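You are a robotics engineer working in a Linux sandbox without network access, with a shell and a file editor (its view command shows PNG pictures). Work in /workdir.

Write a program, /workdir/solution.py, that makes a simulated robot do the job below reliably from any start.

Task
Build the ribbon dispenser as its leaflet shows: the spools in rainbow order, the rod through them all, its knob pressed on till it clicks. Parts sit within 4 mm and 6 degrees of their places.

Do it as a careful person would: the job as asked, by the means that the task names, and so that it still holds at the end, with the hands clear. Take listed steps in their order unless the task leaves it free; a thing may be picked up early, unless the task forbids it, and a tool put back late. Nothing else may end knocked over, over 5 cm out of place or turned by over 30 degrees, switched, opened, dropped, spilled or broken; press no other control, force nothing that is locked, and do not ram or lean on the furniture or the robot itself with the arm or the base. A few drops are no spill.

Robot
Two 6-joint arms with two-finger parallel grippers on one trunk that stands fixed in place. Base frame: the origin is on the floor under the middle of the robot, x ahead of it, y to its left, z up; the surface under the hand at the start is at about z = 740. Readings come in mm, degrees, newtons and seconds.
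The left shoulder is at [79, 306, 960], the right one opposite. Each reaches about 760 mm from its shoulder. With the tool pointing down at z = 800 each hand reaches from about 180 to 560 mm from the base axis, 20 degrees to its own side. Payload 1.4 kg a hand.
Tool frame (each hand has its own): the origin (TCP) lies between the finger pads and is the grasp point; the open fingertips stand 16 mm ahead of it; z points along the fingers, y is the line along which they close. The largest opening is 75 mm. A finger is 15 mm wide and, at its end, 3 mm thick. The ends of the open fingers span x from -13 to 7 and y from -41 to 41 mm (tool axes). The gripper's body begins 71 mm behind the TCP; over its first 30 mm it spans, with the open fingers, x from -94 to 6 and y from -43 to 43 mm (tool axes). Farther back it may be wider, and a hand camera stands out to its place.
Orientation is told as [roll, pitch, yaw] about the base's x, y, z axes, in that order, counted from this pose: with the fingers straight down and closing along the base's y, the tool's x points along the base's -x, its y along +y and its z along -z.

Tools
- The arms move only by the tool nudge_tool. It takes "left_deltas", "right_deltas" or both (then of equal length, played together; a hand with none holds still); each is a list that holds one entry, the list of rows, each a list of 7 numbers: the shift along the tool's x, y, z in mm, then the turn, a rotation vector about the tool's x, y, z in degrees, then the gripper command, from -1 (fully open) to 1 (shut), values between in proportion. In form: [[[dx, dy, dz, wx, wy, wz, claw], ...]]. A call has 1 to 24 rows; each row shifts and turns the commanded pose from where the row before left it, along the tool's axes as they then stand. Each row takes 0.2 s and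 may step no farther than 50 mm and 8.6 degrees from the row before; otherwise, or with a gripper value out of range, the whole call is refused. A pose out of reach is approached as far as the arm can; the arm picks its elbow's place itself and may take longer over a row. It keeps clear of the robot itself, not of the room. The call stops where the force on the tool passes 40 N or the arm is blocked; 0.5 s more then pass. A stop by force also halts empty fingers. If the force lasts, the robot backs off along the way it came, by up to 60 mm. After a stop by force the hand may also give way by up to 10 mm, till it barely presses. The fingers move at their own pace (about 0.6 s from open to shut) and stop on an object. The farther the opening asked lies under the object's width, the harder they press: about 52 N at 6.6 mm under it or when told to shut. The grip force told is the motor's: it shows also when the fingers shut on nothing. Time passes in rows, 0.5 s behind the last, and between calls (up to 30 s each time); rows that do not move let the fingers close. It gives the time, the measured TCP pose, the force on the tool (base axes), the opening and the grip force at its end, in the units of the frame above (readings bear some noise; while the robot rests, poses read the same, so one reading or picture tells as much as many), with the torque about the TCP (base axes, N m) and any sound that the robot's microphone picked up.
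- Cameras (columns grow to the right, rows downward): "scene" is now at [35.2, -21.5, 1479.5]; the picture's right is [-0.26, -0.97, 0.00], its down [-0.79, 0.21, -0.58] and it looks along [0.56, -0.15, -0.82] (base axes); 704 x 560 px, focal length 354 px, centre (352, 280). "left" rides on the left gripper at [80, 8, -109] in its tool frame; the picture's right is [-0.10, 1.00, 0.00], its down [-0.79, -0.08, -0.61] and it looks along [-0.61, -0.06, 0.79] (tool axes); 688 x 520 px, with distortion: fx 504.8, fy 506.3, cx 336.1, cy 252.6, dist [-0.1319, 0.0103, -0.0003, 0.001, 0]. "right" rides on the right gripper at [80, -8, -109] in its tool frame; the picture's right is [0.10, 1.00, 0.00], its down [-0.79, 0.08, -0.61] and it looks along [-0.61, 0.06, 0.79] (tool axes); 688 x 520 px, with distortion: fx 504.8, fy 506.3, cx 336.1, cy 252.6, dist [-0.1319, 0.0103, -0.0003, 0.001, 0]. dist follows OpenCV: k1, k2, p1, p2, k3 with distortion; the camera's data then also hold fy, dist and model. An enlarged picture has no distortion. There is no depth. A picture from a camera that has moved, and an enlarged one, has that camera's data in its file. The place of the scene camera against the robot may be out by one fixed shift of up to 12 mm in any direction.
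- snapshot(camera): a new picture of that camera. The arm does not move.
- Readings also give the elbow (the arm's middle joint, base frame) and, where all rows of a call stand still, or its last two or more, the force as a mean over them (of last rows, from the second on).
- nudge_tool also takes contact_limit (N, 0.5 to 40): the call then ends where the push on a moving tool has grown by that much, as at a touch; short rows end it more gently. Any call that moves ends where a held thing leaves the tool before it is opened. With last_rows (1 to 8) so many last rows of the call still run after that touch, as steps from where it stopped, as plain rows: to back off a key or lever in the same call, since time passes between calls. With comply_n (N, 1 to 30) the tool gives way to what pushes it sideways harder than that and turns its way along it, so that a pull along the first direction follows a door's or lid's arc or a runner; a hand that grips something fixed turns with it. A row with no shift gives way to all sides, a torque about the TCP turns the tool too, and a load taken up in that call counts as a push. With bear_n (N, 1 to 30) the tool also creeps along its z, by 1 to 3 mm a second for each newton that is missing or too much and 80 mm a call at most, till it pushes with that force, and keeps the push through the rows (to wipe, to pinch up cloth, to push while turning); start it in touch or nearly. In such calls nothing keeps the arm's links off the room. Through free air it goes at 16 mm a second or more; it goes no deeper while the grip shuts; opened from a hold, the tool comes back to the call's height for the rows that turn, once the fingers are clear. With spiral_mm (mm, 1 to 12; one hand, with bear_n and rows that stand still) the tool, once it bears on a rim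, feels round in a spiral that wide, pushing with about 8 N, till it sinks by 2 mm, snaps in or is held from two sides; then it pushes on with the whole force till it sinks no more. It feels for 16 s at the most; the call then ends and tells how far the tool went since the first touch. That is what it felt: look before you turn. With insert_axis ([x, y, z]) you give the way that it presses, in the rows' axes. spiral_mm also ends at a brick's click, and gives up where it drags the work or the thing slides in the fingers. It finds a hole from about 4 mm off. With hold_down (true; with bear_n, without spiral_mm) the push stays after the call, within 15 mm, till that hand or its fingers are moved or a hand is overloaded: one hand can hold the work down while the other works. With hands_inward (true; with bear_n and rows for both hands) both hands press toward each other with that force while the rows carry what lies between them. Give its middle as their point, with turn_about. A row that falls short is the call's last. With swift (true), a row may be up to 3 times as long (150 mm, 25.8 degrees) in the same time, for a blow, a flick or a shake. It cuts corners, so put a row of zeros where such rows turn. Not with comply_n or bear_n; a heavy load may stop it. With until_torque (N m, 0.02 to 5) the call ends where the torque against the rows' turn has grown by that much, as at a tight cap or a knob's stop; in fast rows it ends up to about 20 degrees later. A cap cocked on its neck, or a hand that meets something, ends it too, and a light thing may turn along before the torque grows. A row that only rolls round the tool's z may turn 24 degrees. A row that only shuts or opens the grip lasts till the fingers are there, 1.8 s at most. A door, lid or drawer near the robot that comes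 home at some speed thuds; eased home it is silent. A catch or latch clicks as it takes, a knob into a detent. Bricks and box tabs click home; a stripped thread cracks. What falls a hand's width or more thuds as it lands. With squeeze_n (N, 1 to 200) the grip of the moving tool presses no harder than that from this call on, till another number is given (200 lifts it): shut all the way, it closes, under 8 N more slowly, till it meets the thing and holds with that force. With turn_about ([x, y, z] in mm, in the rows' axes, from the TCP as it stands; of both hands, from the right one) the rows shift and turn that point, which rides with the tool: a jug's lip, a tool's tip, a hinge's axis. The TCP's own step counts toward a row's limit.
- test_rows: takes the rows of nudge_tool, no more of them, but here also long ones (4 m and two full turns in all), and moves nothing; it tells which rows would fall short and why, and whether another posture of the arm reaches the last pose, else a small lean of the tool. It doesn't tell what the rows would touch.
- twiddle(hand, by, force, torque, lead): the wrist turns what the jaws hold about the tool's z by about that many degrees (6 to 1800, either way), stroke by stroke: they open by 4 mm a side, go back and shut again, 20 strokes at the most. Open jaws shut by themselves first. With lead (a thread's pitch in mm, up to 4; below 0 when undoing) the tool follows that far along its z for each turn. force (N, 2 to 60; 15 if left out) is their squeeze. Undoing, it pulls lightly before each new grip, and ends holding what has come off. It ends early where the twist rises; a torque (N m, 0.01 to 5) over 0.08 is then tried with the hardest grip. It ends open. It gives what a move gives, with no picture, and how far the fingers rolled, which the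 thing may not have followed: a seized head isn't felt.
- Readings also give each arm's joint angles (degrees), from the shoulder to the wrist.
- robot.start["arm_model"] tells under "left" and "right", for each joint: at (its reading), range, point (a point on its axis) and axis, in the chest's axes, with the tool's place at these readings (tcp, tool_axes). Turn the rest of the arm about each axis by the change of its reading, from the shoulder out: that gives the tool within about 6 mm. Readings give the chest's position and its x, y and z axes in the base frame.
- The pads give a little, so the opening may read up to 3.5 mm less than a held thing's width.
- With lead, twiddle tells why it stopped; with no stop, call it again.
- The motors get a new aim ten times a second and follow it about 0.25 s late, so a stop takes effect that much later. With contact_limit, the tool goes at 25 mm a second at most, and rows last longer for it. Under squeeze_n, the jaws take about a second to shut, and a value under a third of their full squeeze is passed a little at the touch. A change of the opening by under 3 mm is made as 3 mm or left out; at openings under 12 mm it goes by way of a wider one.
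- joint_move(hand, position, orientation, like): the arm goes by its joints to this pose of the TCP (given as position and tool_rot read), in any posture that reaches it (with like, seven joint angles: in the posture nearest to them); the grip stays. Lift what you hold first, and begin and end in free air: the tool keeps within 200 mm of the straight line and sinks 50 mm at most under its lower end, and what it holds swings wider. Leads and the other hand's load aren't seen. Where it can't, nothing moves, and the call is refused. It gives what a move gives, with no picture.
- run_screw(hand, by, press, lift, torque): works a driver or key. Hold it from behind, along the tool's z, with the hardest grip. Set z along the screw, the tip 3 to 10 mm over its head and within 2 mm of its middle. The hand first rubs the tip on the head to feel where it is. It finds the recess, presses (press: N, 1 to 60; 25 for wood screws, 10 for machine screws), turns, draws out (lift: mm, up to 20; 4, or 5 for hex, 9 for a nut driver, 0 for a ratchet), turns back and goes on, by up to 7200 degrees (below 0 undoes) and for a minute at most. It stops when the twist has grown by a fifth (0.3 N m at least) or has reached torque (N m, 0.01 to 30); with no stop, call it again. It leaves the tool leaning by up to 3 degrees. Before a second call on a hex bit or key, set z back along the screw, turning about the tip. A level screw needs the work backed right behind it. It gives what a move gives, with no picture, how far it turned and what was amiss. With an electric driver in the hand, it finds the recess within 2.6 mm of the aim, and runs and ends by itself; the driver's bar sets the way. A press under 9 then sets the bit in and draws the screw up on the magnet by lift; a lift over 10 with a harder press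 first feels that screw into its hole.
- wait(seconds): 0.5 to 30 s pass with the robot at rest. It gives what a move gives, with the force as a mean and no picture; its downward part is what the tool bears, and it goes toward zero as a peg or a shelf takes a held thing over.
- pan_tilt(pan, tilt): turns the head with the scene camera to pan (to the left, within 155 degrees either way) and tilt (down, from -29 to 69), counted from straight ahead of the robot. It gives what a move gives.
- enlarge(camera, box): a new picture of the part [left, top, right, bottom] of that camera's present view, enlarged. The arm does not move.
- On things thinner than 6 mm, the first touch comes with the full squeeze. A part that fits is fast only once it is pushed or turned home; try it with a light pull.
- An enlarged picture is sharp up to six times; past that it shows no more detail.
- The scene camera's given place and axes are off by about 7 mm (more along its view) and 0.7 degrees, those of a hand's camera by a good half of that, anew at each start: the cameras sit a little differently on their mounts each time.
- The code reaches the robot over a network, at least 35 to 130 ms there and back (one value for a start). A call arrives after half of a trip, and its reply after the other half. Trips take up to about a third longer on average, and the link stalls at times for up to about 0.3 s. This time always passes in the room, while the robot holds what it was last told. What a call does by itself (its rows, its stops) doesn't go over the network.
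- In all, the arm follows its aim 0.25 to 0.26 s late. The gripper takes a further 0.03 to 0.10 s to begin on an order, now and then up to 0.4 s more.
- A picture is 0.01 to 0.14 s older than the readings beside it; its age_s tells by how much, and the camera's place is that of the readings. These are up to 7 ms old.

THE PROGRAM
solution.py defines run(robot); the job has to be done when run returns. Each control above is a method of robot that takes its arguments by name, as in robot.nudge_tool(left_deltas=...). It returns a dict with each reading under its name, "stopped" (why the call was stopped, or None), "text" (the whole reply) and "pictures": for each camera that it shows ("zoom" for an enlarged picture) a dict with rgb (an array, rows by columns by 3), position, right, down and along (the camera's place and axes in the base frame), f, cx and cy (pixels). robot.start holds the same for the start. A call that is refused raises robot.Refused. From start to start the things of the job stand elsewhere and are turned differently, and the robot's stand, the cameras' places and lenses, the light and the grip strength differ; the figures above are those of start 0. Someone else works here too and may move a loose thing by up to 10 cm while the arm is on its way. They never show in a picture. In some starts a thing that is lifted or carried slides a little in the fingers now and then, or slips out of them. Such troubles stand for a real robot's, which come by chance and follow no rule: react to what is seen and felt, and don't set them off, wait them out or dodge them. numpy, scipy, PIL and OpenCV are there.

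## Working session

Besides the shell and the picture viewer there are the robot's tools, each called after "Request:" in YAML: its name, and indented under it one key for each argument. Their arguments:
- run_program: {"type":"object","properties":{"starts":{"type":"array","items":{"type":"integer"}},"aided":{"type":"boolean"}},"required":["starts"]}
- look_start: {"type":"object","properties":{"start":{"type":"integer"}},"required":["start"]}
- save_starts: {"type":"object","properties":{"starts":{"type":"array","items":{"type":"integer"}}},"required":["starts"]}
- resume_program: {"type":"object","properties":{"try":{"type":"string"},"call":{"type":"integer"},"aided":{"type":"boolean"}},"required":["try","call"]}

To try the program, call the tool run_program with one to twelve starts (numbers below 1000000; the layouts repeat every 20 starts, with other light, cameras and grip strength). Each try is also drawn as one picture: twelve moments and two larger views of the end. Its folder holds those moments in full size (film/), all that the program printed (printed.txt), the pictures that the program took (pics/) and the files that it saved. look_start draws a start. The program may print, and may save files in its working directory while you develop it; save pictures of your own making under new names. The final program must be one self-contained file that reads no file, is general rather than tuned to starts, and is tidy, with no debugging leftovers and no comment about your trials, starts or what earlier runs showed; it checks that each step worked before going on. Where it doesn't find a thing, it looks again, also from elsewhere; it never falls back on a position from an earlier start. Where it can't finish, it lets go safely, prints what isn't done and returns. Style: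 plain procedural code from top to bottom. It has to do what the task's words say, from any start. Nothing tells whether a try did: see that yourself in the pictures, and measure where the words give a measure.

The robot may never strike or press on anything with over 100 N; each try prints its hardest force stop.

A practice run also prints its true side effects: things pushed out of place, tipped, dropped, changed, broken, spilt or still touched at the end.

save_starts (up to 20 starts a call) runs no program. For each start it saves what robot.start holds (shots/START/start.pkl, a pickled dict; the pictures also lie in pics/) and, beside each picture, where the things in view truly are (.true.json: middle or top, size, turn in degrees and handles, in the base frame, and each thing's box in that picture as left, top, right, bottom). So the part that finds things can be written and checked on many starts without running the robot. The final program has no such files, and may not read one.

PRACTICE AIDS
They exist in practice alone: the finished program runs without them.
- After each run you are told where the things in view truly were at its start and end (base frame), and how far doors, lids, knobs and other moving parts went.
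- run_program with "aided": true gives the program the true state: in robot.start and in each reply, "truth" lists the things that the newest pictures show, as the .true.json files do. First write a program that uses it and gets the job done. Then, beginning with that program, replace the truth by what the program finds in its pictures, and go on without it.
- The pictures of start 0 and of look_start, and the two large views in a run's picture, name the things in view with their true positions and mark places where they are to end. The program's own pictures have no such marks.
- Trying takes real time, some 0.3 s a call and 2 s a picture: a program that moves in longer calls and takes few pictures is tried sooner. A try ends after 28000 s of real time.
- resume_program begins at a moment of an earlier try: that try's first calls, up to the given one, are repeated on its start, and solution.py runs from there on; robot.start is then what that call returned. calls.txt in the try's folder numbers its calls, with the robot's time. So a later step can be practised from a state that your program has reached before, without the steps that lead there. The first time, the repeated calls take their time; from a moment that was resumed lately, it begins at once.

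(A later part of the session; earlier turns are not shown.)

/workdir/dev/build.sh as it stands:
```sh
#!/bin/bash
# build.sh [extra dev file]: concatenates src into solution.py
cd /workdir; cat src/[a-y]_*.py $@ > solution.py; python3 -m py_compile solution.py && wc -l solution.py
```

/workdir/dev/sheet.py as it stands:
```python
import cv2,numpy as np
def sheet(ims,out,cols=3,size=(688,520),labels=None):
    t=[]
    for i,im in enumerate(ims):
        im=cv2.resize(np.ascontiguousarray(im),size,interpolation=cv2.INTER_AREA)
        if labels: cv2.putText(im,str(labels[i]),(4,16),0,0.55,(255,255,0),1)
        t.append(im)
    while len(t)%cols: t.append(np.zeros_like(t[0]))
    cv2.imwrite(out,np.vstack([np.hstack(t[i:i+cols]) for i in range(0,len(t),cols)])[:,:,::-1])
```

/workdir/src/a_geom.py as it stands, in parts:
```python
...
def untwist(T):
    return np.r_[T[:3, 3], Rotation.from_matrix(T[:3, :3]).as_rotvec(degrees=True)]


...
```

```bash
cd /workdir && cat src/f_look.py src/g_find.py
```

```text
# ---------------------------------------------------------------- looking

# Tints as log(red / green) and log(green / blue), less those of the mat.
TINTS = {"board": (0.27, 0.18), "wood": (0.26, 0.28), "white": (0.13, 0.07), "teal": (-0.31, 0.0), "red": (0.78, 0.0),
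         "orange": (0.5, 0.52), "yellow": (0.21, 0.68), "green": (-0.28, 0.42), "blue": (-0.25, -0.35), "purple": (0.34, -0.53)}
MAT = {"kind": "mat", "shape": SHAPES["mat"], "pose": shift(-35)}


def tint_image(view):
    tone = cv2.GaussianBlur(view["tone"], (0, 0), 1.0)
    return tone[..., :2] - tone[..., 1:]


def pixels_of(view, points):
    return project(view, apply(inv(view["pose"]), points))


def on_level(view, pixels, height):
    """The points at this height that lie behind the pixels."""
    rays = np.c_[(np.asarray(pixels) - view["centre"]) / view["f"], np.ones(len(pixels))] @ view["pose"][:3, :3].T
    return view["pose"][:3, 3] + rays * (height - view["pose"][2, 3]) / rays[:, 2:]


def colour_mask(view, colour):
    """Where the picture has this colour, in light or in shade. The white parts have wooden rims."""
    if "tint" not in view:
        tint = tint_image(view)
        pixels = pixels_of(view, np.mgrid[-190:120:7.0, -385:385:7.0, 0:1].reshape(3, -1).T)
        seen = pixel_values(tint, pixels[pixel_values(view["valid"], pixels) > 0])
        seen = seen[np.abs(seen - (-0.04, 0.07)).max(1) < 0.09]
        view["tint"] = tint - (np.median(seen, axis=0) if len(seen) > 20 else (-0.04, 0.07))
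    if colour not in view:
        wanted = np.array(TINTS[colour], np.float32)
        share = np.clip(view["tint"] @ wanted / (wanted @ wanted), 0.7, 1.3)
        view[colour] = view["valid"] * (np.linalg.norm(view["tint"] - share[..., None] * wanted, axis=2) < 0.035 + 0.12 * norm(wanted))
    return view[colour] | colour_mask(view, "wood") | colour_mask(view, "board") if colour == "white" else view[colour]


def largest_patch(mask):
    count, labels, stats, _ = cv2.connectedComponentsWithStats(mask)
    return np.argwhere(labels == 1 + stats[1:, cv2.CC_STAT_AREA].argmax())[:, ::-1] if count > 1 else np.zeros((0, 2))


def find_kit(view, board):
    """The kit's frame in the robot's, from a scene picture: the wooden board on the green mat."""
    tint = tint_image(view)
    grey = view["tone"].mean(2)
    tint = tint - np.median(tint[grey > np.median(grey)], axis=0)
    mat = largest_patch(cv2.morphologyEx(((tint[..., 0] < -0.045) & (tint[..., 1] > -0.04)).astype(np.uint8), cv2.MORPH_OPEN, np.ones((3, 3))))
    if len(mat) < 500:
        return None
    inside = cv2.fillConvexPoly(np.zeros_like(view["valid"]), cv2.convexHull(mat.astype(np.int32)), 1)
    view["tint"] = tint - np.median(tint[mat[:, 1], mat[:, 0]], axis=0)
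    wood = largest_patch(cv2.morphologyEx(colour_mask(view, "board") * inside, cv2.MORPH_CLOSE, np.ones((5, 5))))
    if len(wood) < 100:
        return None
    _, (length, width), yaw = cv2.minAreaRect(on_level(view, mat, 745)[:, :2].astype(np.float32))
    yaw = (yaw + 90 * (length > width) + 90) % 180 - 90
    view["pose"] = inv(shift(*on_level(view, wood, 760).mean(0)[:2], 745) @ turn(Z, yaw)) @ view["told"]
    if search(view, view, [board, MAT], [], [10, 10, 12, 1.5, 1.5, 2], 24, 40, 4)["match"] < 0.35:
        return None
    kit = view["told"] @ inv(view["pose"])
    return shift(*kit[:3, 3]) @ turn(Z, untwist(kit)[5])


def standing(job):
    """The parts that stand somewhere, as far as is known, with the board and the mat."""
    return [job["board"], MAT, *(part for part in job["parts"] if not any(part is job[hand]["held"] for hand in HANDS))]


def scene_view(job):
    """The mat and its surroundings, pieced together from two enlarged scene pictures."""
    whole = job["scene"]
    corners = pixels_of(whole, box_corners((-300, 190), (-490, 490), (0, 60)))
    (left, top), (right, bottom) = (np.clip(c, 0, whole["valid"].shape[::-1]).astype(int).tolist() for c in (corners.min(0), corners.max(0)))
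    f = 1100.0
    centre = (whole["centre"] + 0.5 - (left, top)) * f / whole["f"]
    size = (np.array([right - left, bottom - top]) * f / whole["f"]).astype(int).tolist()
    rgb = np.zeros((size[1], size[0], 3), np.uint8)
    for box in ([left, top, (left + right) // 2 + 3, bottom], [(left + right) // 2 - 3, top, right, bottom]):
        part = job["robot"].enlarge(camera="scene", box=box)["pictures"]["zoom"]
        scale = f / part["f"]
        corner = centre - 0.5 - scale * (np.array([part["cx"], part["cy"]]) - 0.5)
        cv2.warpAffine(part["rgb"], np.c_[scale * np.eye(2), corner], size, rgb, cv2.INTER_LINEAR, cv2.BORDER_TRANSPARENT)
    view = make_view(dict(part, rgb=rgb, f=f, cx=centre[0], cy=centre[1]))
    view["pose"] = whole["pose"]
    return view


def calibrate_mount(job, hand):
    """Where the hand's camera truly sits, from how it sees the open fingers."""
    view = make_view(job["robot"].snapshot(camera=hand)["pictures"][hand])
    view["pose"] = TOLD_MOUNT[hand]
    fingers = {"shape": finger_outline(width_of(job, hand)), "pose": np.eye(4)}
    if search(view, view, [fingers], [], [3, 3, 5, 0.3, 0.3, 0.3], 40, 20, 3)["match"] < 0.7:
        return False
    job[hand]["mount"] = view["pose"]
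    return True


def hand_things(job, hand):
    """A gripper and what it holds, in the kit's frame."""
    arm, tool = job[hand], tool_now(job, hand)
    things = [{"shape": gripper_shape(round(width_of(job, hand))), "pose": tool}]
    if arm["held"] is not None:
        arm["held"]["pose"] = tool @ arm["grasp"]
        things.append(arm["held"])
    return things


def hand_picture(job, hand, spot):
    """A new picture of a hand's camera; enlarged round a spot, if one is given."""
    if spot is None:
        return job["robot"].snapshot(camera=hand)["pictures"][hand]
    whole = job["robot"].start["pictures"][hand]
    local = apply(inv(tool_now(job, hand) @ job[hand]["mount"]), spot)
    size = np.array(whole["rgb"].shape[1::-1])
    half = size * min(0.5, 170 * whole["f"] / max(local[2], 100) / size[0])
    middle = np.clip(whole["f"] * local[:2] / max(local[2], 100) + (whole["cx"], whole["cy"]), half, size - half)
    return job["robot"].enlarge(camera=hand, box=np.r_[middle - half, middle + half].astype(int).tolist())["pictures"]["zoom"]


def hand_view(job, hand, spot=None):
    """A picture of a hand's camera, placed by what it shows of the kit. This also corrects the arm's error model."""
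    arm = job[hand]
    view = make_view(hand_picture(job, hand, spot))
    arm["told"] = view["told"] @ inv(TOLD_MOUNT[hand])
    tool, slopes = tool_now(job, hand), error_slopes(job, hand, told_now(job, hand))
    view["pose"] = prior = tool @ arm["mount"]
    view["riders"] = [dict(thing, pose=inv(prior) @ thing["pose"]) for thing in hand_things(job, hand)]
    doubt = doubt_at(slopes @ arm["doubt"] @ slopes.T, shift(*tool[:3, 3]), prior)
    things, others = standing(job), hand_things(job, OTHER[hand])
    spread = np.sqrt(np.trace(doubt[3:, 3:]))
    result = fit([view], view, things, others, 2 * doubt, prior, (16, 10, 5, 3))
    if spread > 1.5 or result["match"] < 0.6:
        view["pose"] = prior
        result = search(view, view, things, others, doubt + np.diag([4, 4, 4, 0.3, 0.3, 0.3]), (30 + 15 * spread) * view["f"] / 500, 40, 5)
    view["match"] = result["match"] if result["count"] > 40 else 0.0
    if view["match"] > 0.5:
        result = fit([view], view, things[:2], things[2:] + others, [1, 1, 1, 0.3, 0.3, 0.3], None, (3, 3))
        noise = np.linalg.inv(result["information"] / 4 + stiffness_of([1, 1, 1, 0.3, 0.3, 0.3])) + np.diag([0.01] * 3 + [0.001] * 3)
        learn_error(job, hand, view["pose"] @ inv(arm["mount"]), doubt_at(noise, view["pose"], shift(*tool[:3, 3])))
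    view["pose"], view["riders"] = tool_now(job, hand) @ arm["mount"], []
    return view


# ---------------------------------------------------------------- finding the parts

RAINBOW = ("red", "orange", "yellow", "green", "blue", "purple")
PARTS = [*(("spool", colour, 1) for colour in RAINBOW), ("plate", "wood", 2), ("divider", "white", 5),
         ("rod", "wood", 1), ("rail", "teal", 2), ("knob", "teal", 1)]
MIDDLES = {"board": 10 * Z, "plate": 42 * Z, "divider": 37 * Z, "rail": 10 * Z, "spool": 0 * Z, "rod": 0 * Z, "knob": 0 * Z}

# The ways that a part can rest on the mat: the height of its middle, and how it is turned.
RESTS = {"board": [(10, X, 0)], "plate": [(42, X, 0), (3, X, 90)], "divider": [(37, X, 0), (2, X, 90)], "spool": [(28, X, 0), (11, X, 90)],
         "rod": [(16, X, 0), (8.7, X, -2)], "knob": [(12, X, 0), (11.5, X, 90), (11.5, X, -90)],
         "rail": [(10, Y, 0), (3, Y, 90), (10, Y, 180)]}


def new_part(kind, colour, pose):
    return {"kind": kind, "colour": colour, "shape": SHAPES[kind], "pose": pose, "place": None}


def middle_of(part):
    return apply(part["pose"], MIDDLES[part["kind"]])


def resting_doubt(part, mm, degrees):
    return doubt_at([mm, mm, mm if part["kind"] == "rod" else 0.4, 0.7, 0.7, degrees], shift(*middle_of(part)[:2], 0), part["pose"])


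def inner_points(part, eye):
    points = apply(inv(part["pose"]), thing_edges(part, eye)[0])
    points = points[::len(points) // 40 + 1]
    return apply(part["pose"], points - np.clip(points - MIDDLES[part["kind"]], -2, 2))


def coverage(view, part, mask, others):
    """How much of what should be seen of a part has its colour."""
    points = inner_points(part, view["pose"][:3, 3])
    pixels = pixels_of(view, points)
    seen = (pixel_values(view["valid"], pixels) > 0) & ~hidden(view["pose"][:3, 3], points, others)
    return float(pixel_values(mask, pixels[seen]).sum() / max(seen.sum(), 8))


def guess_poses(view, kind, rest, mask):
    """A few different poses, resting in this way, that lay a part best on its colour and on edges."""
    height, axis, angle = rest
    spots = np.mgrid[-330:220:3.0, -520:520:3.0, 0:1].reshape(3, -1).T
    spots = spots[pixel_values(cv2.dilate(mask, np.ones((9, 9), np.uint8)), pixels_of(view, spots + height * Z)) > 0]
    eye, maps, guesses, poses = view["pose"][:3, 3], edge_maps(view), [], []
    for yaw in np.arange(0, 360 if kind in ("rod", "knob") else 180, 3 if kind in ("rod", "rail", "board") else 8) if len(spots) else ():
        part = new_part(kind, None, shift(0, 0, height) @ turn(Z, yaw) @ turn(axis, angle) @ shift(*-MIDDLES[kind]))
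        inner, here = inner_points(part, eye - spots.mean(0)), spots
        for stride, most in ((5, 1500), (1, 400)):
            covered = pixel_values(mask, pixels_of(view, here[:, None] + inner[::stride])).mean(1)
            keep = np.argsort(-covered)[:min(most, np.count_nonzero(covered > 0.35))]
            here, covered = here[keep], covered[keep]
        if len(here):
            points, tangents, _ = (a[::len(a) // 80 + 1] for a in thing_edges(part, eye - here.mean(0)))
            pixels, normals = edge_pixels(view, (here[:, None] + points).reshape(-1, 3), np.tile(tangents, (len(here), 1)))
            u, v = (np.clip(np.rint(pixels[:, k] / 2), 0, maps.shape[2 - k] - 1).astype(int) for k in (0, 1))
            edges = maps[np.rint(np.arctan2(normals[:, 1], normals[:, 0]) * 8 / np.pi).astype(int) % 8, v, u]
            scores = edges.reshape(len(here), -1).mean(1) * np.minimum(covered, 0.8)
            guesses += [(scores[k], shift(*here[k]) @ part["pose"]) for k in np.argsort(-scores)[:20]]
    for _, pose in sorted(guesses, key=lambda guess: -guess[0]):
        if len(poses) < 5 and all(norm(offset(pose, other) / [7, 7, 7, 15, 15, 15]) > 1 for other in poses):
            poses.append(pose)
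    return poses


def quality(view, part, result, others):
    """How well a fitted part agrees with the picture's edges and colours, from 0 to 1."""
    covered = coverage(view, part, colour_mask(view, part["colour"]), others)
    return result["match"] * min(covered / 0.7, 1) * min(result["count"] / 25, 1)


def find_part(view, kind, colour, others):
    """The best match of a part that is none of the others, or None."""
    free = colour_mask(view, colour).copy()
    for thing in others:
        for *_, corners in thing["shape"]["solids"]:
            local = apply(inv(view["pose"]) @ thing["pose"], corners)
            if local[:, 2].min() > 20 and (thing.get("kind") != "board" or colour in ("white", "wood")):
                cv2.fillConvexPoly(free, cv2.convexHull(project(view, local).astype(np.int32)), 0)
    if colour == "white":
        behind = on_level(view, np.argwhere(free)[:, ::-1], 0)
        free[free > 0] = (np.abs(behind[:, :2] - (-35, 0)) < (160, 390)).all(1)
    found = [new_part(kind, colour, pose) for rest in RESTS[kind] for pose in guess_poses(view, kind, rest, free)]
    for part in found:
        result = fit([view], part, [part], others, resting_doubt(part, 5, 8), None, (10, 6, 4, 3))
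        part["quality"] = quality(view, part, result, others)
    taken = [middle_of(thing) for thing in others if thing.get("kind") in MIDDLES]
    found = [part for part in found if all(norm(middle_of(part) - middle) > 15 for middle in taken)]
    best = max(found, key=lambda part: part["quality"], default=None)
    return best if best and best["quality"] > 0.55 else None


def missing_parts(job):
    have = [(part["kind"], part["colour"]) for part in job["parts"]]
    return [(kind, colour) for kind, colour, count in PARTS for _ in range(count - have.count((kind, colour)))]


def find_missing(job, view):
    hands = hand_things(job, "left") + hand_things(job, "right")
    for kind, colour in missing_parts(job):
        part = find_part(view, kind, colour, standing(job) + hands)
        if part:
            job["parts"].append(part)


def review(job, view):
    """Refine the poses of the loose parts that a view shows well."""
    hands = hand_things(job, "left") + hand_things(job, "right")
    for part in standing(job)[2:]:
        others, prior = [thing for thing in standing(job) + hands if thing is not part], part["pose"]
        result = fit([view], part, [part], others, resting_doubt(part, 5, 4), None, (20, 12, 6, 3))
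        if result["count"] < 50 or quality(view, part, result, others) < 0.6:
            part["pose"] = prior


def check_board(job):
    """See with the scene camera whether the board has been shifted; what sits in it has gone along."""
    whole, board = job["scene"], job["board"]
    corners = pixels_of(whole, apply(board["pose"], box_corners((-80, 80), (-140, 140), (0, 30))))
    box = np.clip([corners.min(0), corners.max(0)], 0, whole["valid"].shape[::-1]).astype(int).ravel().tolist()
    view = dict(make_view(job["robot"].enlarge(camera="scene", box=box)["pictures"]["zoom"]), pose=whole["pose"])
    others, seen = standing(job)[2:] + hand_things(job, "left") + hand_things(job, "right"), dict(board)
    result = fit([view], seen, [seen], others, [4, 4, 0.01, 0.01, 0.01, 2], None, (20, 10, 5, 3))
    if result["count"] < 60:
        return
    if result["match"] < 0.55:
        seen = find_part(scene_view(job), "board", "board", [thing for thing in others if thing.get("place") is None])
    if seen:
        step = untwist(inv(board["pose"]) @ seen["pose"])
        step = np.r_[step[:2], 0, 0, 0, (step[5] + 90) % 180 - 90]
        if norm(step * [1, 1, 0, 0, 0, 2]) > 0.5:
            carry = board["pose"] @ twist(step) @ inv(board["pose"])
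            for thing in [board, *(part for part in standing(job)[2:] if part["place"] is not None)]:
                thing["pose"] = carry @ thing["pose"]
```

```bash
cd /workdir && cat src/h_plan.py src/i_hands.py
```

```text
# ---------------------------------------------------------------- choosing grasps

GRIP_WIDTH = {"plate": 6, "divider": 4, "spool": 55, "rod": 24, "knob": 24, "rail": 6}
ENTRY = {"rod": -210.0, "knob": 22.0}
FINGER_CORNER = np.array([6.6, 0, 15.5])
CLEAR_HEIGHT = 108.0
LEAFLET_X = 160.0


def gap_to(points, thing):
    """How far the nearest of these points is from a thing; below zero if it is inside."""
    local, gap = apply(inv(thing["pose"]), points), 50.0
    for planes, middle, radius, _ in thing["shape"]["solids"]:
        near = local[np.sum((local - middle) ** 2, axis=1) < (radius + 15) ** 2]
        if len(near):
            gap = min(gap, (near @ planes[:, :3].T + planes[:, 3]).max(1).min())
    return gap


def clearance(tool, width, things):
    """The least gap between a gripper and the things, the table and the leaflet."""
    gripper = {"shape": gripper_shape(round(width)), "pose": tool}
    points = apply(tool, gripper["shape"]["points"])
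    things = [thing for thing in things if thing["shape"]["solids"] and norm(thing["pose"][:2, 3] - tool[:2, 3]) < 260]
    gaps = [points[:, 2].min(), LEAFLET_X - points[:, 0].max(), *(gap_to(points, thing) for thing in things)]
    return min(gaps + [gap_to(apply(thing["pose"], thing["shape"]["points"]), gripper) for thing in things])


def room_at(job, hand, tool):
    """The room (degrees or mm) that a true pose of the tool leaves to the limits of the arm."""
    rough = joint_turns(job[hand], job["kit"] @ tool)[1]
    return joint_turns(job[hand], told_for(job, hand, tool))[1] if -12 < rough < 35 else rough


def grasps_for(kind):
    """Poses of the tool in a part's own frame, each with how little it is liked."""
    grasps = []
    for pitch in range(0, 61, 5) if kind in ("plate", "divider") else ():
        lean = turn(Y, -pitch)
        if kind == "plate":
            grasps += [(shift(x, 0, 76) @ lean @ DOWN, abs(pitch - 10) / 15 - x / 30) for x in (0, -20)]
        else:
            grasps.append((shift(0, 0, 46) @ lean @ shift(0, 0, 21) @ DOWN, abs(pitch - 10) / 15))
    for tilt in range(0, 51, 5) if kind == "spool" else ():
        grasps += [(turn(X, tilt) @ shift(0, y, back) @ turn(Z, 90) @ DOWN, abs(y) / 4 + (back - 8) / 6)
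                   for y in (-2, 0, 2) for back in (8, 11)]
    for tilt, yaw, cost in ((40, 90, 0), (45, 90, 0.3), (20, -90, 0.5), (10, -90, 0.8), (0, -90, 1.5)) if kind == "rod" else ():
        grasps.append((shift(0, -104, 0) @ turn(X, tilt) @ shift(0, 0, 8) @ turn(Z, yaw) @ DOWN, cost))
    for tilt in range(30, 56, 5) if kind == "knob" else ():
        grasps.append((shift(0, 2, -5.5) @ turn(X, -tilt) @ turn(Z, -90) @ DOWN @ shift(*-FINGER_CORNER), abs(tilt - 45) / 15))
    for tilt in range(-10, 41, 10) if kind == "rail" else ():
        grasps += [(shift(0, y, 26) @ turn(X, tilt) @ turn(Z, 90) @ DOWN, abs(tilt) / 15 - y / 20) for y in (0, -25, -50)]
    return grasps


def likenesses(kind, pose):
    """Poses in which a part looks the same as in this one, each with how little it is liked."""
    if kind in ("plate", "divider", "rail"):
        return [(pose, 0.0), (pose @ turn(Z, 180), 0.0)]
    upright = pose @ turn(Y, np.degrees(np.arctan2(pose[2, 0], pose[2, 2])))
    rolled = [(upright @ turn(Y, roll), abs(roll) / 15) for roll in (0, -5, 5, -10, 10, -20, 20, -30, 30, -40, 40)]
    return [(pose @ turn(Z, flip), cost) for pose, cost in rolled for flip in ((0, 180) if kind == "spool" else (0,))]


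def carry_lift(kind, pose):
    """How far a part in this pose has to be lifted to pass over everything."""
    corners = np.vstack([solid[3] for solid in SHAPES[kind]["solids"]])
    return CLEAR_HEIGHT - apply(pose, corners)[:, 2].min()


def best_likeness(job, hand, kind, likes, entry, grasp, width, things, limit):
    """The cost, if under a limit, of reaching a part with this grasp, and the likeness of its pose that is best for it."""
    best, lift = (limit, None), carry_lift(kind, likes[0][0])
    for like, cost in likes:
        tool = like @ grasp
        if cost < best[0] and tool[2, 2] < -0.4:
            room = room_at(job, hand, shift(0, entry, lift) @ tool) + 4
            for y in {0, entry} if room > 5 else ():
                room = min(room, room_at(job, hand, shift(0, y, 0) @ tool))
            cost += max(0, 14 - room) / 3
            if room > 5 and cost < best[0]:
                gap = clearance(tool, width, things)
                cost += max(0, 3 - gap) + 3 * max(0, -gap)
                best = (cost, like) if gap > -2 and cost < best[0] else best
    return best


def plan_carry(job, hand, part, start, goal):
    """The best grasp for taking a part from one pose to another with this hand, or None."""
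    kind, best = part["kind"], None
    things = [thing for thing in standing(job) if thing is not part]
    ends = ("goal", likenesses(kind, goal), ENTRY.get(kind, 0), 5), ("start", likenesses(kind, start), 0, 14)
    for grasp, cost in sorted(grasps_for(kind), key=lambda pair: pair[1]):
        plan = {"hand": hand, "grasp": grasp, "cost": cost}
        for name, likes, entry, spare in ends:
            limit = (best["cost"] if best else 30) - plan["cost"]
            cost, plan[name] = best_likeness(job, hand, kind, likes, entry, grasp, GRIP_WIDTH[kind] + spare, things, limit)
            plan["cost"] += cost
            if plan[name] is None:
                break
        else:
            best = plan
    if best:
        like = inv(goal) @ best["goal"]
        best.update(goal=goal, start=best["start"] @ inv(like), grasp=like @ best["grasp"])
    return best


def arm_points(job, hand, tool):
    """Points along an arm, from its elbow to its fingers and its camera."""
    tool = job["kit"] @ tool
    corners = [*joint_axes(job[hand], tool)[0][2:5], *apply(tool, [(-50, 0, -80), (0, 0, 0), (80, 0, -110)])]
    return np.vstack([np.linspace(a, b, 5) for a, b in zip(corners, corners[1:])])


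def arms_apart(job, hand, tool, busy):
    """Whether an arm with its tool in this pose keeps clear of the other arm in all of the busy poses."""
    points = arm_points(job, hand, tool)
    return all(np.linalg.norm(points[:, None] - arm_points(job, OTHER[hand], pose), axis=2).min() > 150 for pose in busy)


def parked(job, hand):
    return inv(job["kit"]) @ tool_pose((230, SIDE[hand] * 530, 1000), SIDE[hand] * 35)


def watch_pose(job, hand, busy):
    """A pose of the idle hand, well off to its side, from which its camera sees the board; None if there is none."""
    options = []
    for round_by in range(10, 51, 10):
        for roll in range(-80, 81, 10):
            sight = turn(Z, -SIDE[hand] * (90 - round_by)) @ turn(Y, 35)
            pose = shift(0, 0, 60) @ sight @ shift(-510) @ turn(X, roll) @ turn(Y, -68) @ DOWN @ shift(*-job[hand]["mount"][:3, 3])
            points, room = joint_axes(job[hand], job["kit"] @ pose)[0], room_at(job, hand, pose)
            if room > 2:
                options.append((min(room, 12) + min(norm((points[5] - points[0])[:2]), 260) / 10 - abs(roll) / 30 - abs(round_by - 35) / 10, pose))
    return next((pose for _, pose in sorted(options, key=lambda pair: -pair[0]) if arms_apart(job, hand, pose, busy)), None)


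# ---------------------------------------------------------------- taking, lining up and letting go

GRIP_DOUBT = [1.5, 0.7, 1.5, 1.0, 1.5, 1.0]


def go_over(job, hand, pose):
    """Take the tool up, across and down to a pose, so that it and what it holds pass over everything."""
    now = tool_now(job, hand)
    points = np.vstack([apply(inv(now) @ thing["pose"], thing["shape"]["points"]) for thing in hand_things(job, hand)])
    route = [lifted(end, max(0, CLEAR_HEIGHT - apply(end, points)[:, 2].min())) for end in (now, pose)]
    job[hand]["watching"] = False
    return travel(job, {hand: [*route, pose]})


def stand_by(job, hand, busy=()):
    """Keep an empty hand clear of the other arm's busy poses; it watches the board if it can."""
    arm = job[hand]
    if arm["held"] is None and not (arm["watching"] and arms_apart(job, hand, tool_now(job, hand), busy)):
        pose, arm["claw"] = watch_pose(job, hand, busy), -1.0
        arm["watching"] = go_over(job, hand, parked(job, hand) if pose is None else pose) and pose is not None


def look_at(job, hand, part, watched=False):
    """Measure a part, held or standing, with the hand's camera and perhaps the other's. Tell whether it was seen."""
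    views = [hand_view(job, hand)]
    if watched and job[OTHER[hand]]["watching"]:
        views.append(hand_view(job, OTHER[hand], (middle_of(part) + (0, 0, BOARD_TOP)) / 2))
    views = views[:1] + [view for view in views[1:] if min(view["match"], views[0]["match"]) > 0.45]
    others = [thing for thing in standing(job) + hand_things(job, "left") + hand_things(job, "right") if thing is not part]
    held, tool, prior = job[hand]["held"] is part, tool_now(job, hand), part["pose"]
    doubt = doubt_at(GRIP_DOUBT, tool, prior) if held else resting_doubt(part, 1.5, 1.5)
    result = fit(views, part, [part], others, doubt)
    if result["match"] < 0.65:
        first, part["pose"] = part["pose"], prior
        search(views[-1], part, [part], others, 9 * doubt, 50, 40, 4)
        second = fit(views, part, [part], others, 9 * doubt, prior)
        part["pose"], result = (part["pose"], second) if second["match"] > result["match"] + 0.05 else (first, result)
    part["quality"] = result["match"] * min(result["count"] / 15, 1)
    if part["quality"] < 0.45:
        part["pose"] = prior
        return False
    if held:
        job[hand]["grasp"] = inv(tool) @ part["pose"]
    return True


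def holding(job, hand):
    width = GRIP_WIDTH[job[hand]["held"]["kind"]]
    return max(1.0, width - 6) < width_of(job, hand) < width + 3


def take(job, part, plan):
    """Look at a part, close the fingers on it and tell whether they hold it."""
    hand, grasp, arm = plan["hand"], plan["grasp"], job[plan["hand"]]
    part["pose"] = plan["start"]
    stand_by(job, OTHER[hand], [lifted(plan[end] @ grasp, height) for end in ("start", "goal") for height in (0, 100)])
    arm["claw"] = 1 - min(GRIP_WIDTH[part["kind"]] + 14, 75) / 37.5
    if not go_over(job, hand, lifted(part["pose"] @ grasp, 50)) or not look_at(job, hand, part):
        return False
    for height, tolerance in ((25, 1.2), (0, 2.0)):
        for _ in range(3):
            target = lifted(part["pose"] @ grasp, height)
            arrived = run_in(job, hand, aim_for(job, hand, target), 12 * Z) if height else travel(job, {hand: [target]}, SLOW)
            if not arrived or not look_at(job, hand, part):
                return False
            error = np.abs(offset(tool_now(job, hand), lifted(part["pose"] @ grasp, height))).max()
            if error < tolerance:
                break
        if error > 4.5:
            return False
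    set_opening(job, hand, 0)
    arm["held"], arm["grasp"] = part, inv(tool_now(job, hand)) @ part["pose"]
    if not holding(job, hand):
        arm["held"] = None
        return False
    look_at(job, hand, part)
    return True


def aim_with(job, hand, pose):
    """The aim that takes the held part to a pose."""
    return aim_for(job, hand, pose @ inv(job[hand]["grasp"]))


def line_up(job, hand, target, away, tolerance):
    """Bring the held part to a pose in free air, by sight."""
    part = job[hand]["held"]
    for _ in range(5):
        arrived = run_in(job, hand, aim_with(job, hand, target), away)
        if not holding(job, hand) or not look_at(job, hand, part, True) or not arrived:
            return False
        error = np.abs(offset(part["pose"], target) / tolerance).max()
        if error < 1:
            break
    return error < 4


def let_go(job, hand, back=(0, 0, 45)):
    """Ease the push, open the fingers a little and draw them off."""
    arm, part = job[hand], job[hand]["held"]
    tool = tool_now(job, hand)
    part["pose"] = tool @ arm["grasp"]
    glide(job, hand, [aim_for(job, hand, tool)])
    set_opening(job, hand, GRIP_WIDTH[part["kind"]] + 8)
    arm["held"] = None
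    glide(job, hand, [aim_for(job, hand, shift(*np.multiply(back, 0.4)) @ tool)])
    travel(job, {hand: [shift(*back) @ tool]}, BRISK)
```

```bash
cd /workdir && cat src/j_task.py src/k_run.py
```

```text
# ---------------------------------------------------------------- the steps of the leaflet

KNOB_ON_ROD = shift(0, 111, 0)


def held_error(job, hand, goal):
    """The shift and turn of the held part away from a goal, along the goal's axes."""
    return untwist(inv(goal) @ tool_now(job, hand) @ job[hand]["grasp"])


def feel_along(job, hand, poses, pace=CREEP):
    """Lead the held part through poses, whatever it touches; tell whether it is still held and seen."""
    glide(job, hand, [aim_with(job, hand, pose) for pose in poses], pace)
    return holding(job, hand) and look_at(job, hand, job[hand]["held"], True)


def seat_sheet(job, hand, goal):
    """Put a plate or a divider into its slot: the near corner first, then up to the slot's end, then straight down."""
    def at(x, y, z, tilt):
        return goal @ shift(x - 28, y, z + BOARD_TOP - SLOT_FLOOR) @ turn(Y, -tilt) @ shift(28, 0, 0)

    for attempt in range(4):
        sweep = 2.5 + attempt
        way = [at(1.5, 0, -5, 4), at(1.5, sweep, -6, 4), at(1.5, -sweep, -6, 4), at(1.5, 0, -6, 4), at(-3, 0, -7, 4),
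               at(-2, 0, -11, 3), at(0, 0, -14, 0), at(0, 0, -17, 0)]
        if not line_up(job, hand, at(1.5, 0, 3, 4), 12 * Z, [1.2, 1.2, 2.5, 0.8, 1.5, 0.6]) or not feel_along(job, hand, way):
            return False
        if held_error(job, hand, goal)[2] < 2:
            return True
    return False


def seat_spool(job, hand, goal):
    """Lower a spool between its two walls onto the ridges."""
    over = 77 if abs(untwist(inv(job["board"]["pose"]) @ goal)[1]) > 60 else 67
    for _ in range(4):
        if not line_up(job, hand, lifted(goal, over), 12 * Z, [1.5, 1.0, 3, 1.0, 5, 1.0]):
            return False
        for height, pace in ((50, (4.0, 1.0)), (10, SLOW), (-1.5, CREEP)):
            if not feel_along(job, hand, [lifted(goal, height)], pace):
                return False
            if held_error(job, hand, goal)[2] > max(height + 5, 16):
                break
        else:
            return True
        glide(job, hand, [aim_with(job, hand, lifted(goal, over + 8))])
    return False


def seat_rod(job, hand, goal):
    """Thread the rod from the right through plates, dividers and spools, till its head meets the plate."""
    def at(y, aside=0.0, up=0.0):
        return goal @ shift(0, -PLATE_Y, 0) @ turn([up, 0, -aside], 0.31) @ shift(0, PLATE_Y + y, 0)

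    if not line_up(job, hand, at(ENTRY["rod"]), -12 * goal[:3, 1], [1.2, 3, 1.2, 0.4, 5, 0.4]):
        return False
    for y in (-188, -110, -32, -12):
        for attempt in range(4):
            start = held_error(job, hand, goal)[1]
            way = [at(y, 0, -0.5)]
            if y == -12 or attempt:
                shares = np.linspace(0, 1, 23)
                way = [at(start + (y - start) * t, 3 * np.sin(19 * t), 1.5 * np.cos(19 * t) - 1.5) for t in shares] + way
            if not feel_along(job, hand, way, SLOW if y != -188 else (2.5, 1.0)):
                return False
            if held_error(job, hand, goal)[1] > y - 5:
                break
        else:
            return False
    return feel_along(job, hand, [at(1, 0, -4), at(0, 0, -4)])


def seat_knob(job, hand, goal):
    """Slip the knob over the rod's tip, then press with both hands till it clicks."""
    for attempt in range(3):
        if not line_up(job, hand, goal @ shift(0, ENTRY["knob"], 0), 12 * goal[:3, 1], [0.8, 3, 0.8, 1, 5, 1]):
            return False
        way = [goal @ shift(attempt * np.sin(k), 16 - k, attempt * np.cos(k)) for k in range(17)]
        if not feel_along(job, hand, way, (2.0, 1.0)):
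            return False
        if (held_error(job, hand, goal) - held_error(job, OTHER[hand], goal @ inv(KNOB_ON_ROD)))[1] < 9:
            break
    else:
        return False
    rest, clicked = {h: job[h]["told"] for h in HANDS}, False
    inward = {h: np.r_[-SIDE[h] * (job["kit"] @ goal)[:3, 1], 0, 0, 0] for h in HANDS}
    for _ in range(20):
        astray = {h: offset(rest[h], job[h]["told"]) for h in HANDS}
        drift = (astray["left"] + astray["right"]) / 2
        astray = {h: astray[h] + inward[h] * (inward[h] @ (drift / 2 - astray[h])) for h in HANDS}
        force = max(-inward[h][:3] @ job["reading"][h + "_ft_force"] for h in HANDS)
        if clicked or force > 32 or max(np.abs(astray[h]).max() for h in HANDS) > 6:
            break
        drive(job, {h: path_through(job[h]["aim"], [moved(job[h]["aim"], 6 * inward[h] - 0.8 * astray[h])], (2.0, 1.0)) for h in HANDS})
        clicked = any(word in str(job["reading"].get("heard")) for word in ("snap", "click"))
    drive(job, {h: path_through(job[h]["aim"], [moved(job[h]["told"], job[h]["lag"])], SLOW) for h in HANDS})
    look_at(job, hand, job[hand]["held"])
    return clicked


def seat_rail(job, hand, goal):
    """Lay a rail into the plates' notches. Swept crosswise and lengthwise, it drops by half its height each time."""
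    inward = -np.sign((inv(job["board"]["pose"]) @ goal)[0, 3])

    def at(x, y, z, lean=0.0):
        return goal @ shift(inward * x, y, z) @ turn(Y, inward * lean)

    def level():
        error = held_error(job, hand, goal)
        return 10 * min(2, round((error[2] + PLATE_Y * abs(np.radians(error[3]))) / 10 - 0.1))

    for _ in range(3):
        if not line_up(job, hand, at(-2.5, 0, 23, 6), 12 * Z, [1.2, 1.5, 2, 0.7, 1.5, 0.4]):
            return False
        if not feel_along(job, hand, [at(-2.5, 0, 16, 6), at(9, 0, 13, 6), at(3, 0, 9, 3), at(0, 0, 5)]):
            return False
        for x, y in ((0, 11), (0, -11), (-9, 0), (9, 0)) * 2:
            if level() <= 0:
                break
            z = level() - 5
            if not feel_along(job, hand, [at(0, 0, z), at(x, y, z, x / 2), at(0, 0, z - 3), at(0, 0, z - 8)]):
                return False
        for _ in range(4 if level() <= 0 else 0):
            aside = held_error(job, hand, goal)[1]
            if not feel_along(job, hand, [at(0, -np.sign(aside) * 2.5 * (abs(aside) > 1), -5), at(0, 0, -5)]):
                return False
            if np.all(np.abs(held_error(job, hand, goal)[1:3]) < 1.5):
                return True
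    return level() <= 0


SEATERS = {"plate": seat_sheet, "divider": seat_sheet, "spool": seat_spool, "rod": seat_rod, "knob": seat_knob, "rail": seat_rail}


# ---------------------------------------------------------------- the job as a whole

ENDS = [shift(0, y, SLOT_FLOOR) for y in (-PLATE_Y, PLATE_Y)]
SLOTS = [shift(0, y, SLOT_FLOOR) for y in DIVIDER_YS]
ROD = shift(0, -3, AXIS_HEIGHT)

# The leaflet's steps: the part, its place on the board, and free places where it can change hands.
STEPS = [*(("plate", "wood", place, ENDS[k + 1:]) for k, place in enumerate(ENDS)),
         *(("divider", "white", place, SLOTS[k + 1:]) for k, place in enumerate(SLOTS)),
         *(("spool", colour, shift(0, 75 - 30 * k, AXIS_HEIGHT), []) for k, colour in enumerate(RAINBOW)),
         ("rod", "wood", ROD, []), ("knob", "teal", ROD @ KNOB_ON_ROD, []),
         *(("rail", "teal", shift(x, 0, PLATE_TOP - 20), []) for x in (RAIL_X, -RAIL_X))]


def forget(job, part):
    job["parts"] = [other for other in job["parts"] if other is not part]


def loose_parts(job, kind, colour):
    return [part for part in standing(job)[2:] if (part["kind"], part["colour"]) == (kind, colour) and part["place"] is None]


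def park(job):
    """Take the empty hands out of the scene camera's sight of the mat."""
    for hand in HANDS:
        if job[hand]["held"] is None:
            job[hand]["claw"] = -1.0
            go_over(job, hand, parked(job, hand))


def look_round(job, kind, colour):
    """Look for parts that are missed: with the scene camera, then with the hands' cameras from all round."""
    park(job)
    view = scene_view(job)
    review(job, view)
    find_missing(job, view)
    for x, y in ((x, y) for y in (420, 220) for x in (-150, 10)):
        for hand in HANDS:
            pose = tool_pose((x, SIDE[hand] * y, 240), -SIDE[hand] * 70)
            if not loose_parts(job, kind, colour) and job[hand]["held"] is None and room_at(job, hand, pose) > 3:
                stand_by(job, OTHER[hand], [pose])
                go_over(job, hand, pose)
                find_missing(job, hand_view(job, hand))


def put(job, part, plan, place):
    """Take a part and seat it in a place on the board; tell whether it sits there."""
    hand, kind = plan["hand"], part["kind"]
    if not take(job, part, plan):
        return False
    part["place"] = None
    glide(job, hand, [aim_with(job, hand, lifted(part["pose"], 16))])
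    check_board(job)
    goal = job["board"]["pose"] @ place
    over = goal @ shift(0, ENTRY.get(kind, 0), carry_lift(kind, goal)) @ inv(job[hand]["grasp"])
    if not go_over(job, hand, over):
        return False
    stand_by(job, OTHER[hand], [over, goal @ inv(job[hand]["grasp"])])
    if not (holding(job, hand) and look_at(job, hand, part, True) and SEATERS[kind](job, hand, goal)):
        return False
    part["place"] = place
    if kind != "rod":
        for each in (hand, OTHER[hand]):
            if job[each]["held"] is not None:
                let_go(job, each)
        look_at(job, hand, part, True)
    return True


def best_route(job, part, place, relays):
    """Plans that bring a part to a place, with the stop of each; None if there is no way."""
    board, hands = job["board"]["pose"], [hand for hand in HANDS if job[hand]["held"] is None]
    routes = [[(plan_carry(job, hand, part, part["pose"], board @ place), place)] for hand in hands]
    if all(plan is None or plan["cost"] > 2.5 for (plan, _), in routes):
        routes += [[(plan_carry(job, hand, part, part["pose"], board @ relay), relay),
                    (plan_carry(job, OTHER[hand], part, board @ relay, board @ place), place)] for hand in hands for relay in relays]
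    return min((route for route in routes if all(plan for plan, _ in route)),
               key=lambda route: max(plan["cost"] for plan, _ in route) + len(route), default=None)


def fill(job, kind, colour, place, relays):
    """Do one step of the leaflet; tell whether it is done."""
    for _ in range(5):
        if not loose_parts(job, kind, colour):
            look_round(job, kind, colour)
        parts = sorted(loose_parts(job, kind, colour), key=lambda part: middle_of(part) @ (1, 0.1, 0))
        part, route = next(((part, route) for part in parts for route in [best_route(job, part, place, relays)] if route), (None, []))
        for plan, stop in route:
            hand = plan["hand"]
            plan = plan_carry(job, hand, part, part["pose"], job["board"]["pose"] @ stop) or plan
            if not put(job, part, plan, stop):
                if job[hand]["held"] is not None and holding(job, hand):
                    return False
                job[hand]["held"] = None
                set_opening(job, hand, GRIP_WIDTH[kind] + 12)
                travel(job, {hand: [lifted(tool_now(job, hand), 50)]}, BRISK)
                forget(job, part)
                look_round(job, kind, colour)
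                break
        else:
            return bool(route)
    return False


def begin(robot):
    job = {"robot": robot, "kit": np.eye(4), "board": new_part("board", "board", np.eye(4)), "parts": [],
           **{hand: new_arm(robot.start, hand) for hand in HANDS}}
    take_reading(job, robot.start)
    for hand in HANDS:
        calibrate_mount(job, hand)
    travel(job, {hand: [parked(job, hand)] for hand in HANDS})
    robot.pan_tilt(pan=0, tilt=62)
    job["scene"] = make_view(robot.snapshot(camera="scene")["pictures"]["scene"])
    job["kit"] = find_kit(job["scene"], job["board"])
    view = scene_view(job)
    search(view, view, standing(job), [], [4, 4, 4, 0.4, 0.4, 0.4], 16, 20, 3)
    job["scene"]["pose"] = view["pose"]
    find_missing(job, view)
    for hand in HANDS:
        for x, y, yaw, lean in ((-60, 100, -20, 15), (-60, 220, 25, 0)):
            travel(job, {hand: [tool_pose((x, SIDE[hand] * y, 230), SIDE[hand] * yaw, (0, -lean))]})
            view = hand_view(job, hand)
        review(job, view)
        find_missing(job, view)
        stand_by(job, hand)
        hand_view(job, hand)
    return job
```

```bash
cd /workdir && grep -n "missing" runs/017_start21/log.txt | head; cat dev/t12.py; cat dev/lib.py; ls runs/017_start21 | head -20
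```

```text
1:missing []
4:missing []
8:missing []
9:missing [] kit [374.4 -31.8 736.0 0.0 0.0 0.1]
"planner over all layouts"
import sys;sys.path.insert(0,'/workdir/dev')
from lib import *
import copy
_,_,st,job0=pickle.load(open('/workdir/runs/'+(sys.argv[1] if len(sys.argv)>1 else '017_start21')+'/ck00.pkl','rb'))
c0={'017_start21':(370,-20),'017_start24':(520,-70),'017_start26':(420,30),'017_start30':(470,-120)}[sys.argv[1] if len(sys.argv)>1 else '017_start21']
for c in ((420,-120),(370,-20),(420,-70),(520,-70),(420,30),(370,-70),(470,-20),(470,-120),(520,-20),(420,-20)):
    job=copy.deepcopy(job0);job['kit']=shift(c[0]-c0[0],c[1]-c0[1],0)@job['kit'];out=[]
    for p in job['parts']: p['shape']=SHAPES[p['kind']]
    for kind,colour,place,relays in STEPS:
        parts=sorted(loose_parts(job,kind,colour),key=lambda part: middle_of(part)@(1,.1,0))
        part,route=next(((part,route) for part in parts for route in [best_route(job,part,place,relays)] if route),(None,[]))
        if not route: out.append(kind[:2]+':NONE');continue
        pl=route[-1][0];w=watch_pose(job,OTHER[pl['hand']],[lifted(pl['goal']@pl['grasp'],h) for h in (0,100)])
        out.append(kind[:2]+':'+'+'.join(f"{p['hand'][0]}{p['cost']:.0f}" for p,_ in route)+('!' if w is None else '')+(fmt_:=(str(tool_numbers(pl['goal']@pl['grasp'])[3:].round().astype(int).tolist()).replace(' ','') if kind in('rod','knob') else '')))
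        part['pose']=place;part['place']=place
    print(c,*out,flush=True)
import glob,pickle,json,sys,time
for f in sorted(glob.glob('/workdir/src/[a-y]_*.py')): exec(compile(open(f).read(),f,'exec'))
from sheet import sheet
np.set_printoptions(precision=2,suppress=True,linewidth=200)
def overlay(view,things,others=(),scale=1,col=(0,255,0),im=None):
    if im is None: im=cv2.resize(np.clip(view['rgb'],0,255).astype(np.uint8),None,fx=scale,fy=scale,interpolation=cv2.INTER_CUBIC)
    p,t,l=visible_edges(view,things,others)
    px,n=edge_pixels(view,p,t)
    for (u,v),ll in zip((px+.5)*scale-.5,l): cv2.circle(im,(int(u*16),int(v*16)),10,(255,0,255) if ll else col,-1,cv2.LINE_AA,4)
    return im
def tool_of(r,h):
    T=shift(*r[h+'_position']);T[:3,:3]=Rotation.from_euler('xyz',r[h+'_tool_rot'],degrees=True).as_matrix();return T@DOWN
def kit0():
    T=lambda k,x,y,z:dict(kind=k,shape=SHAPES[k],pose=shift(x,y,z))
    return [T('board',0,0,0),T('mat',-35,0,0)]+[T('plate',25,y,0) for y in (360,315)]+[T('divider',x,y,0) for x,y in ((70,260),(70,215),(70,170),(-25,260),(-25,215))]+[T('spool',x,y,28) for x in (-30,70) for y in (-200,-270,-340)]+[T('rod',-135,-9,16),T('rail',-110,-265,0),T('rail',-160,-265,0),T('knob',-110,200,12)]
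def origin(s):
    c=json.load(open(f'/workdir/shots/{s%20}/pics/000_scene.true.json'))['things'][0]['centre'];return np.array([c[0]-25,c[1]-360,746])
MOUNT0={"left":twist([80.1,7.9,-108.9,-28.45,-31.35,91.78]),"right":twist([80.1,-7.9,-108.7,-30.56,-27.70,81.11])}
calls.txt
ck00.pkl
ck01.pkl
ck02.pkl
ck03.pkl
ck04.pkl
ck05.pkl
ck06.pkl
ck07.pkl
ck08.pkl
ck09.pkl
ck10.pkl
ck11.pkl
ck12.pkl
ck13.pkl
film
film.png
fm11.pkl
fm18.pkl
fm7.pkl
```

```bash
cd /workdir && echo '{"last":99}' > dev/cfg.json; dev/build.sh dev/z_dev.py
```

```text
1613 solution.py
```

```bash
cd /workdir && cat > dev/t13.py <<'E'
import sys;sys.path.insert(0,'/workdir/dev')
from lib import *
_,_,st,job=pickle.load(open('/workdir/runs/017_start21/ck00.pkl','rb'))
for p in job['parts']:
    if p['kind'] in('rail','rod','knob'): print(p['kind'],untwist(p['pose']),p.get('quality'))
E
python3 dev/t13.py; python3 - <<'E'
import json
for s in (1,11,14,15,18):
    t=json.load(open(f'/workdir/shots/{s}/pics/000_scene.true.json'))['things']
    print(s,[(x['name'],x['centre'],x.get('turn',x.get('yaw'))) for x in t if 'rail' in x['name']])
print(t[-1])
E
```

```text
rod [-135.22   -8.48   16.81   -1.59   -0.     -0.43] 0.7341129297407728
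rail [ -85.25 -226.12    0.04   -0.04   -4.76    2.49] 0.9397921089256949
rail [-159.96 -250.58   19.86   -0.68  177.19    2.74] 0.6724005981087096
knob [-110.04  200.13   11.97    0.66    0.      0.4 ] 0.7442149699946429
1 [('teal notched rail', [283.0, -246.0, 756.0], -88.0), ('teal notched rail', [210.0, -285.0, 756.0], -90.0)]
11 [('teal notched rail', [410.0, -285.0, 756.0], -90.0), ('teal notched rail', [328.0, -271.0, 756.0], -89.0)]
14 [('teal notched rail', [334.0, -386.0, 756.0], 84.0), ('teal notched rail', [260.0, -335.0, 756.0], -90.0)]
15 [('teal notched rail', [260.0, -285.0, 756.0], -90.0), ('teal notched rail', [283.0, -261.0, 756.0], -91.0)]
18 [('teal notched rail', [183.0, -395.0, 756.0], 88.0), ('teal notched rail', [210.0, -335.0, 756.0], -90.0)]
{'name': 'teal notched rail', 'centre': [210.0, -335.0, 756.0], 'size': [216.0, 6.0, 20.0], 'yaw': -90.0, 'tilt': 0, 'foot_top_z': [746.0, 766.0], 'box': [419, 299, 510, 327]}
```

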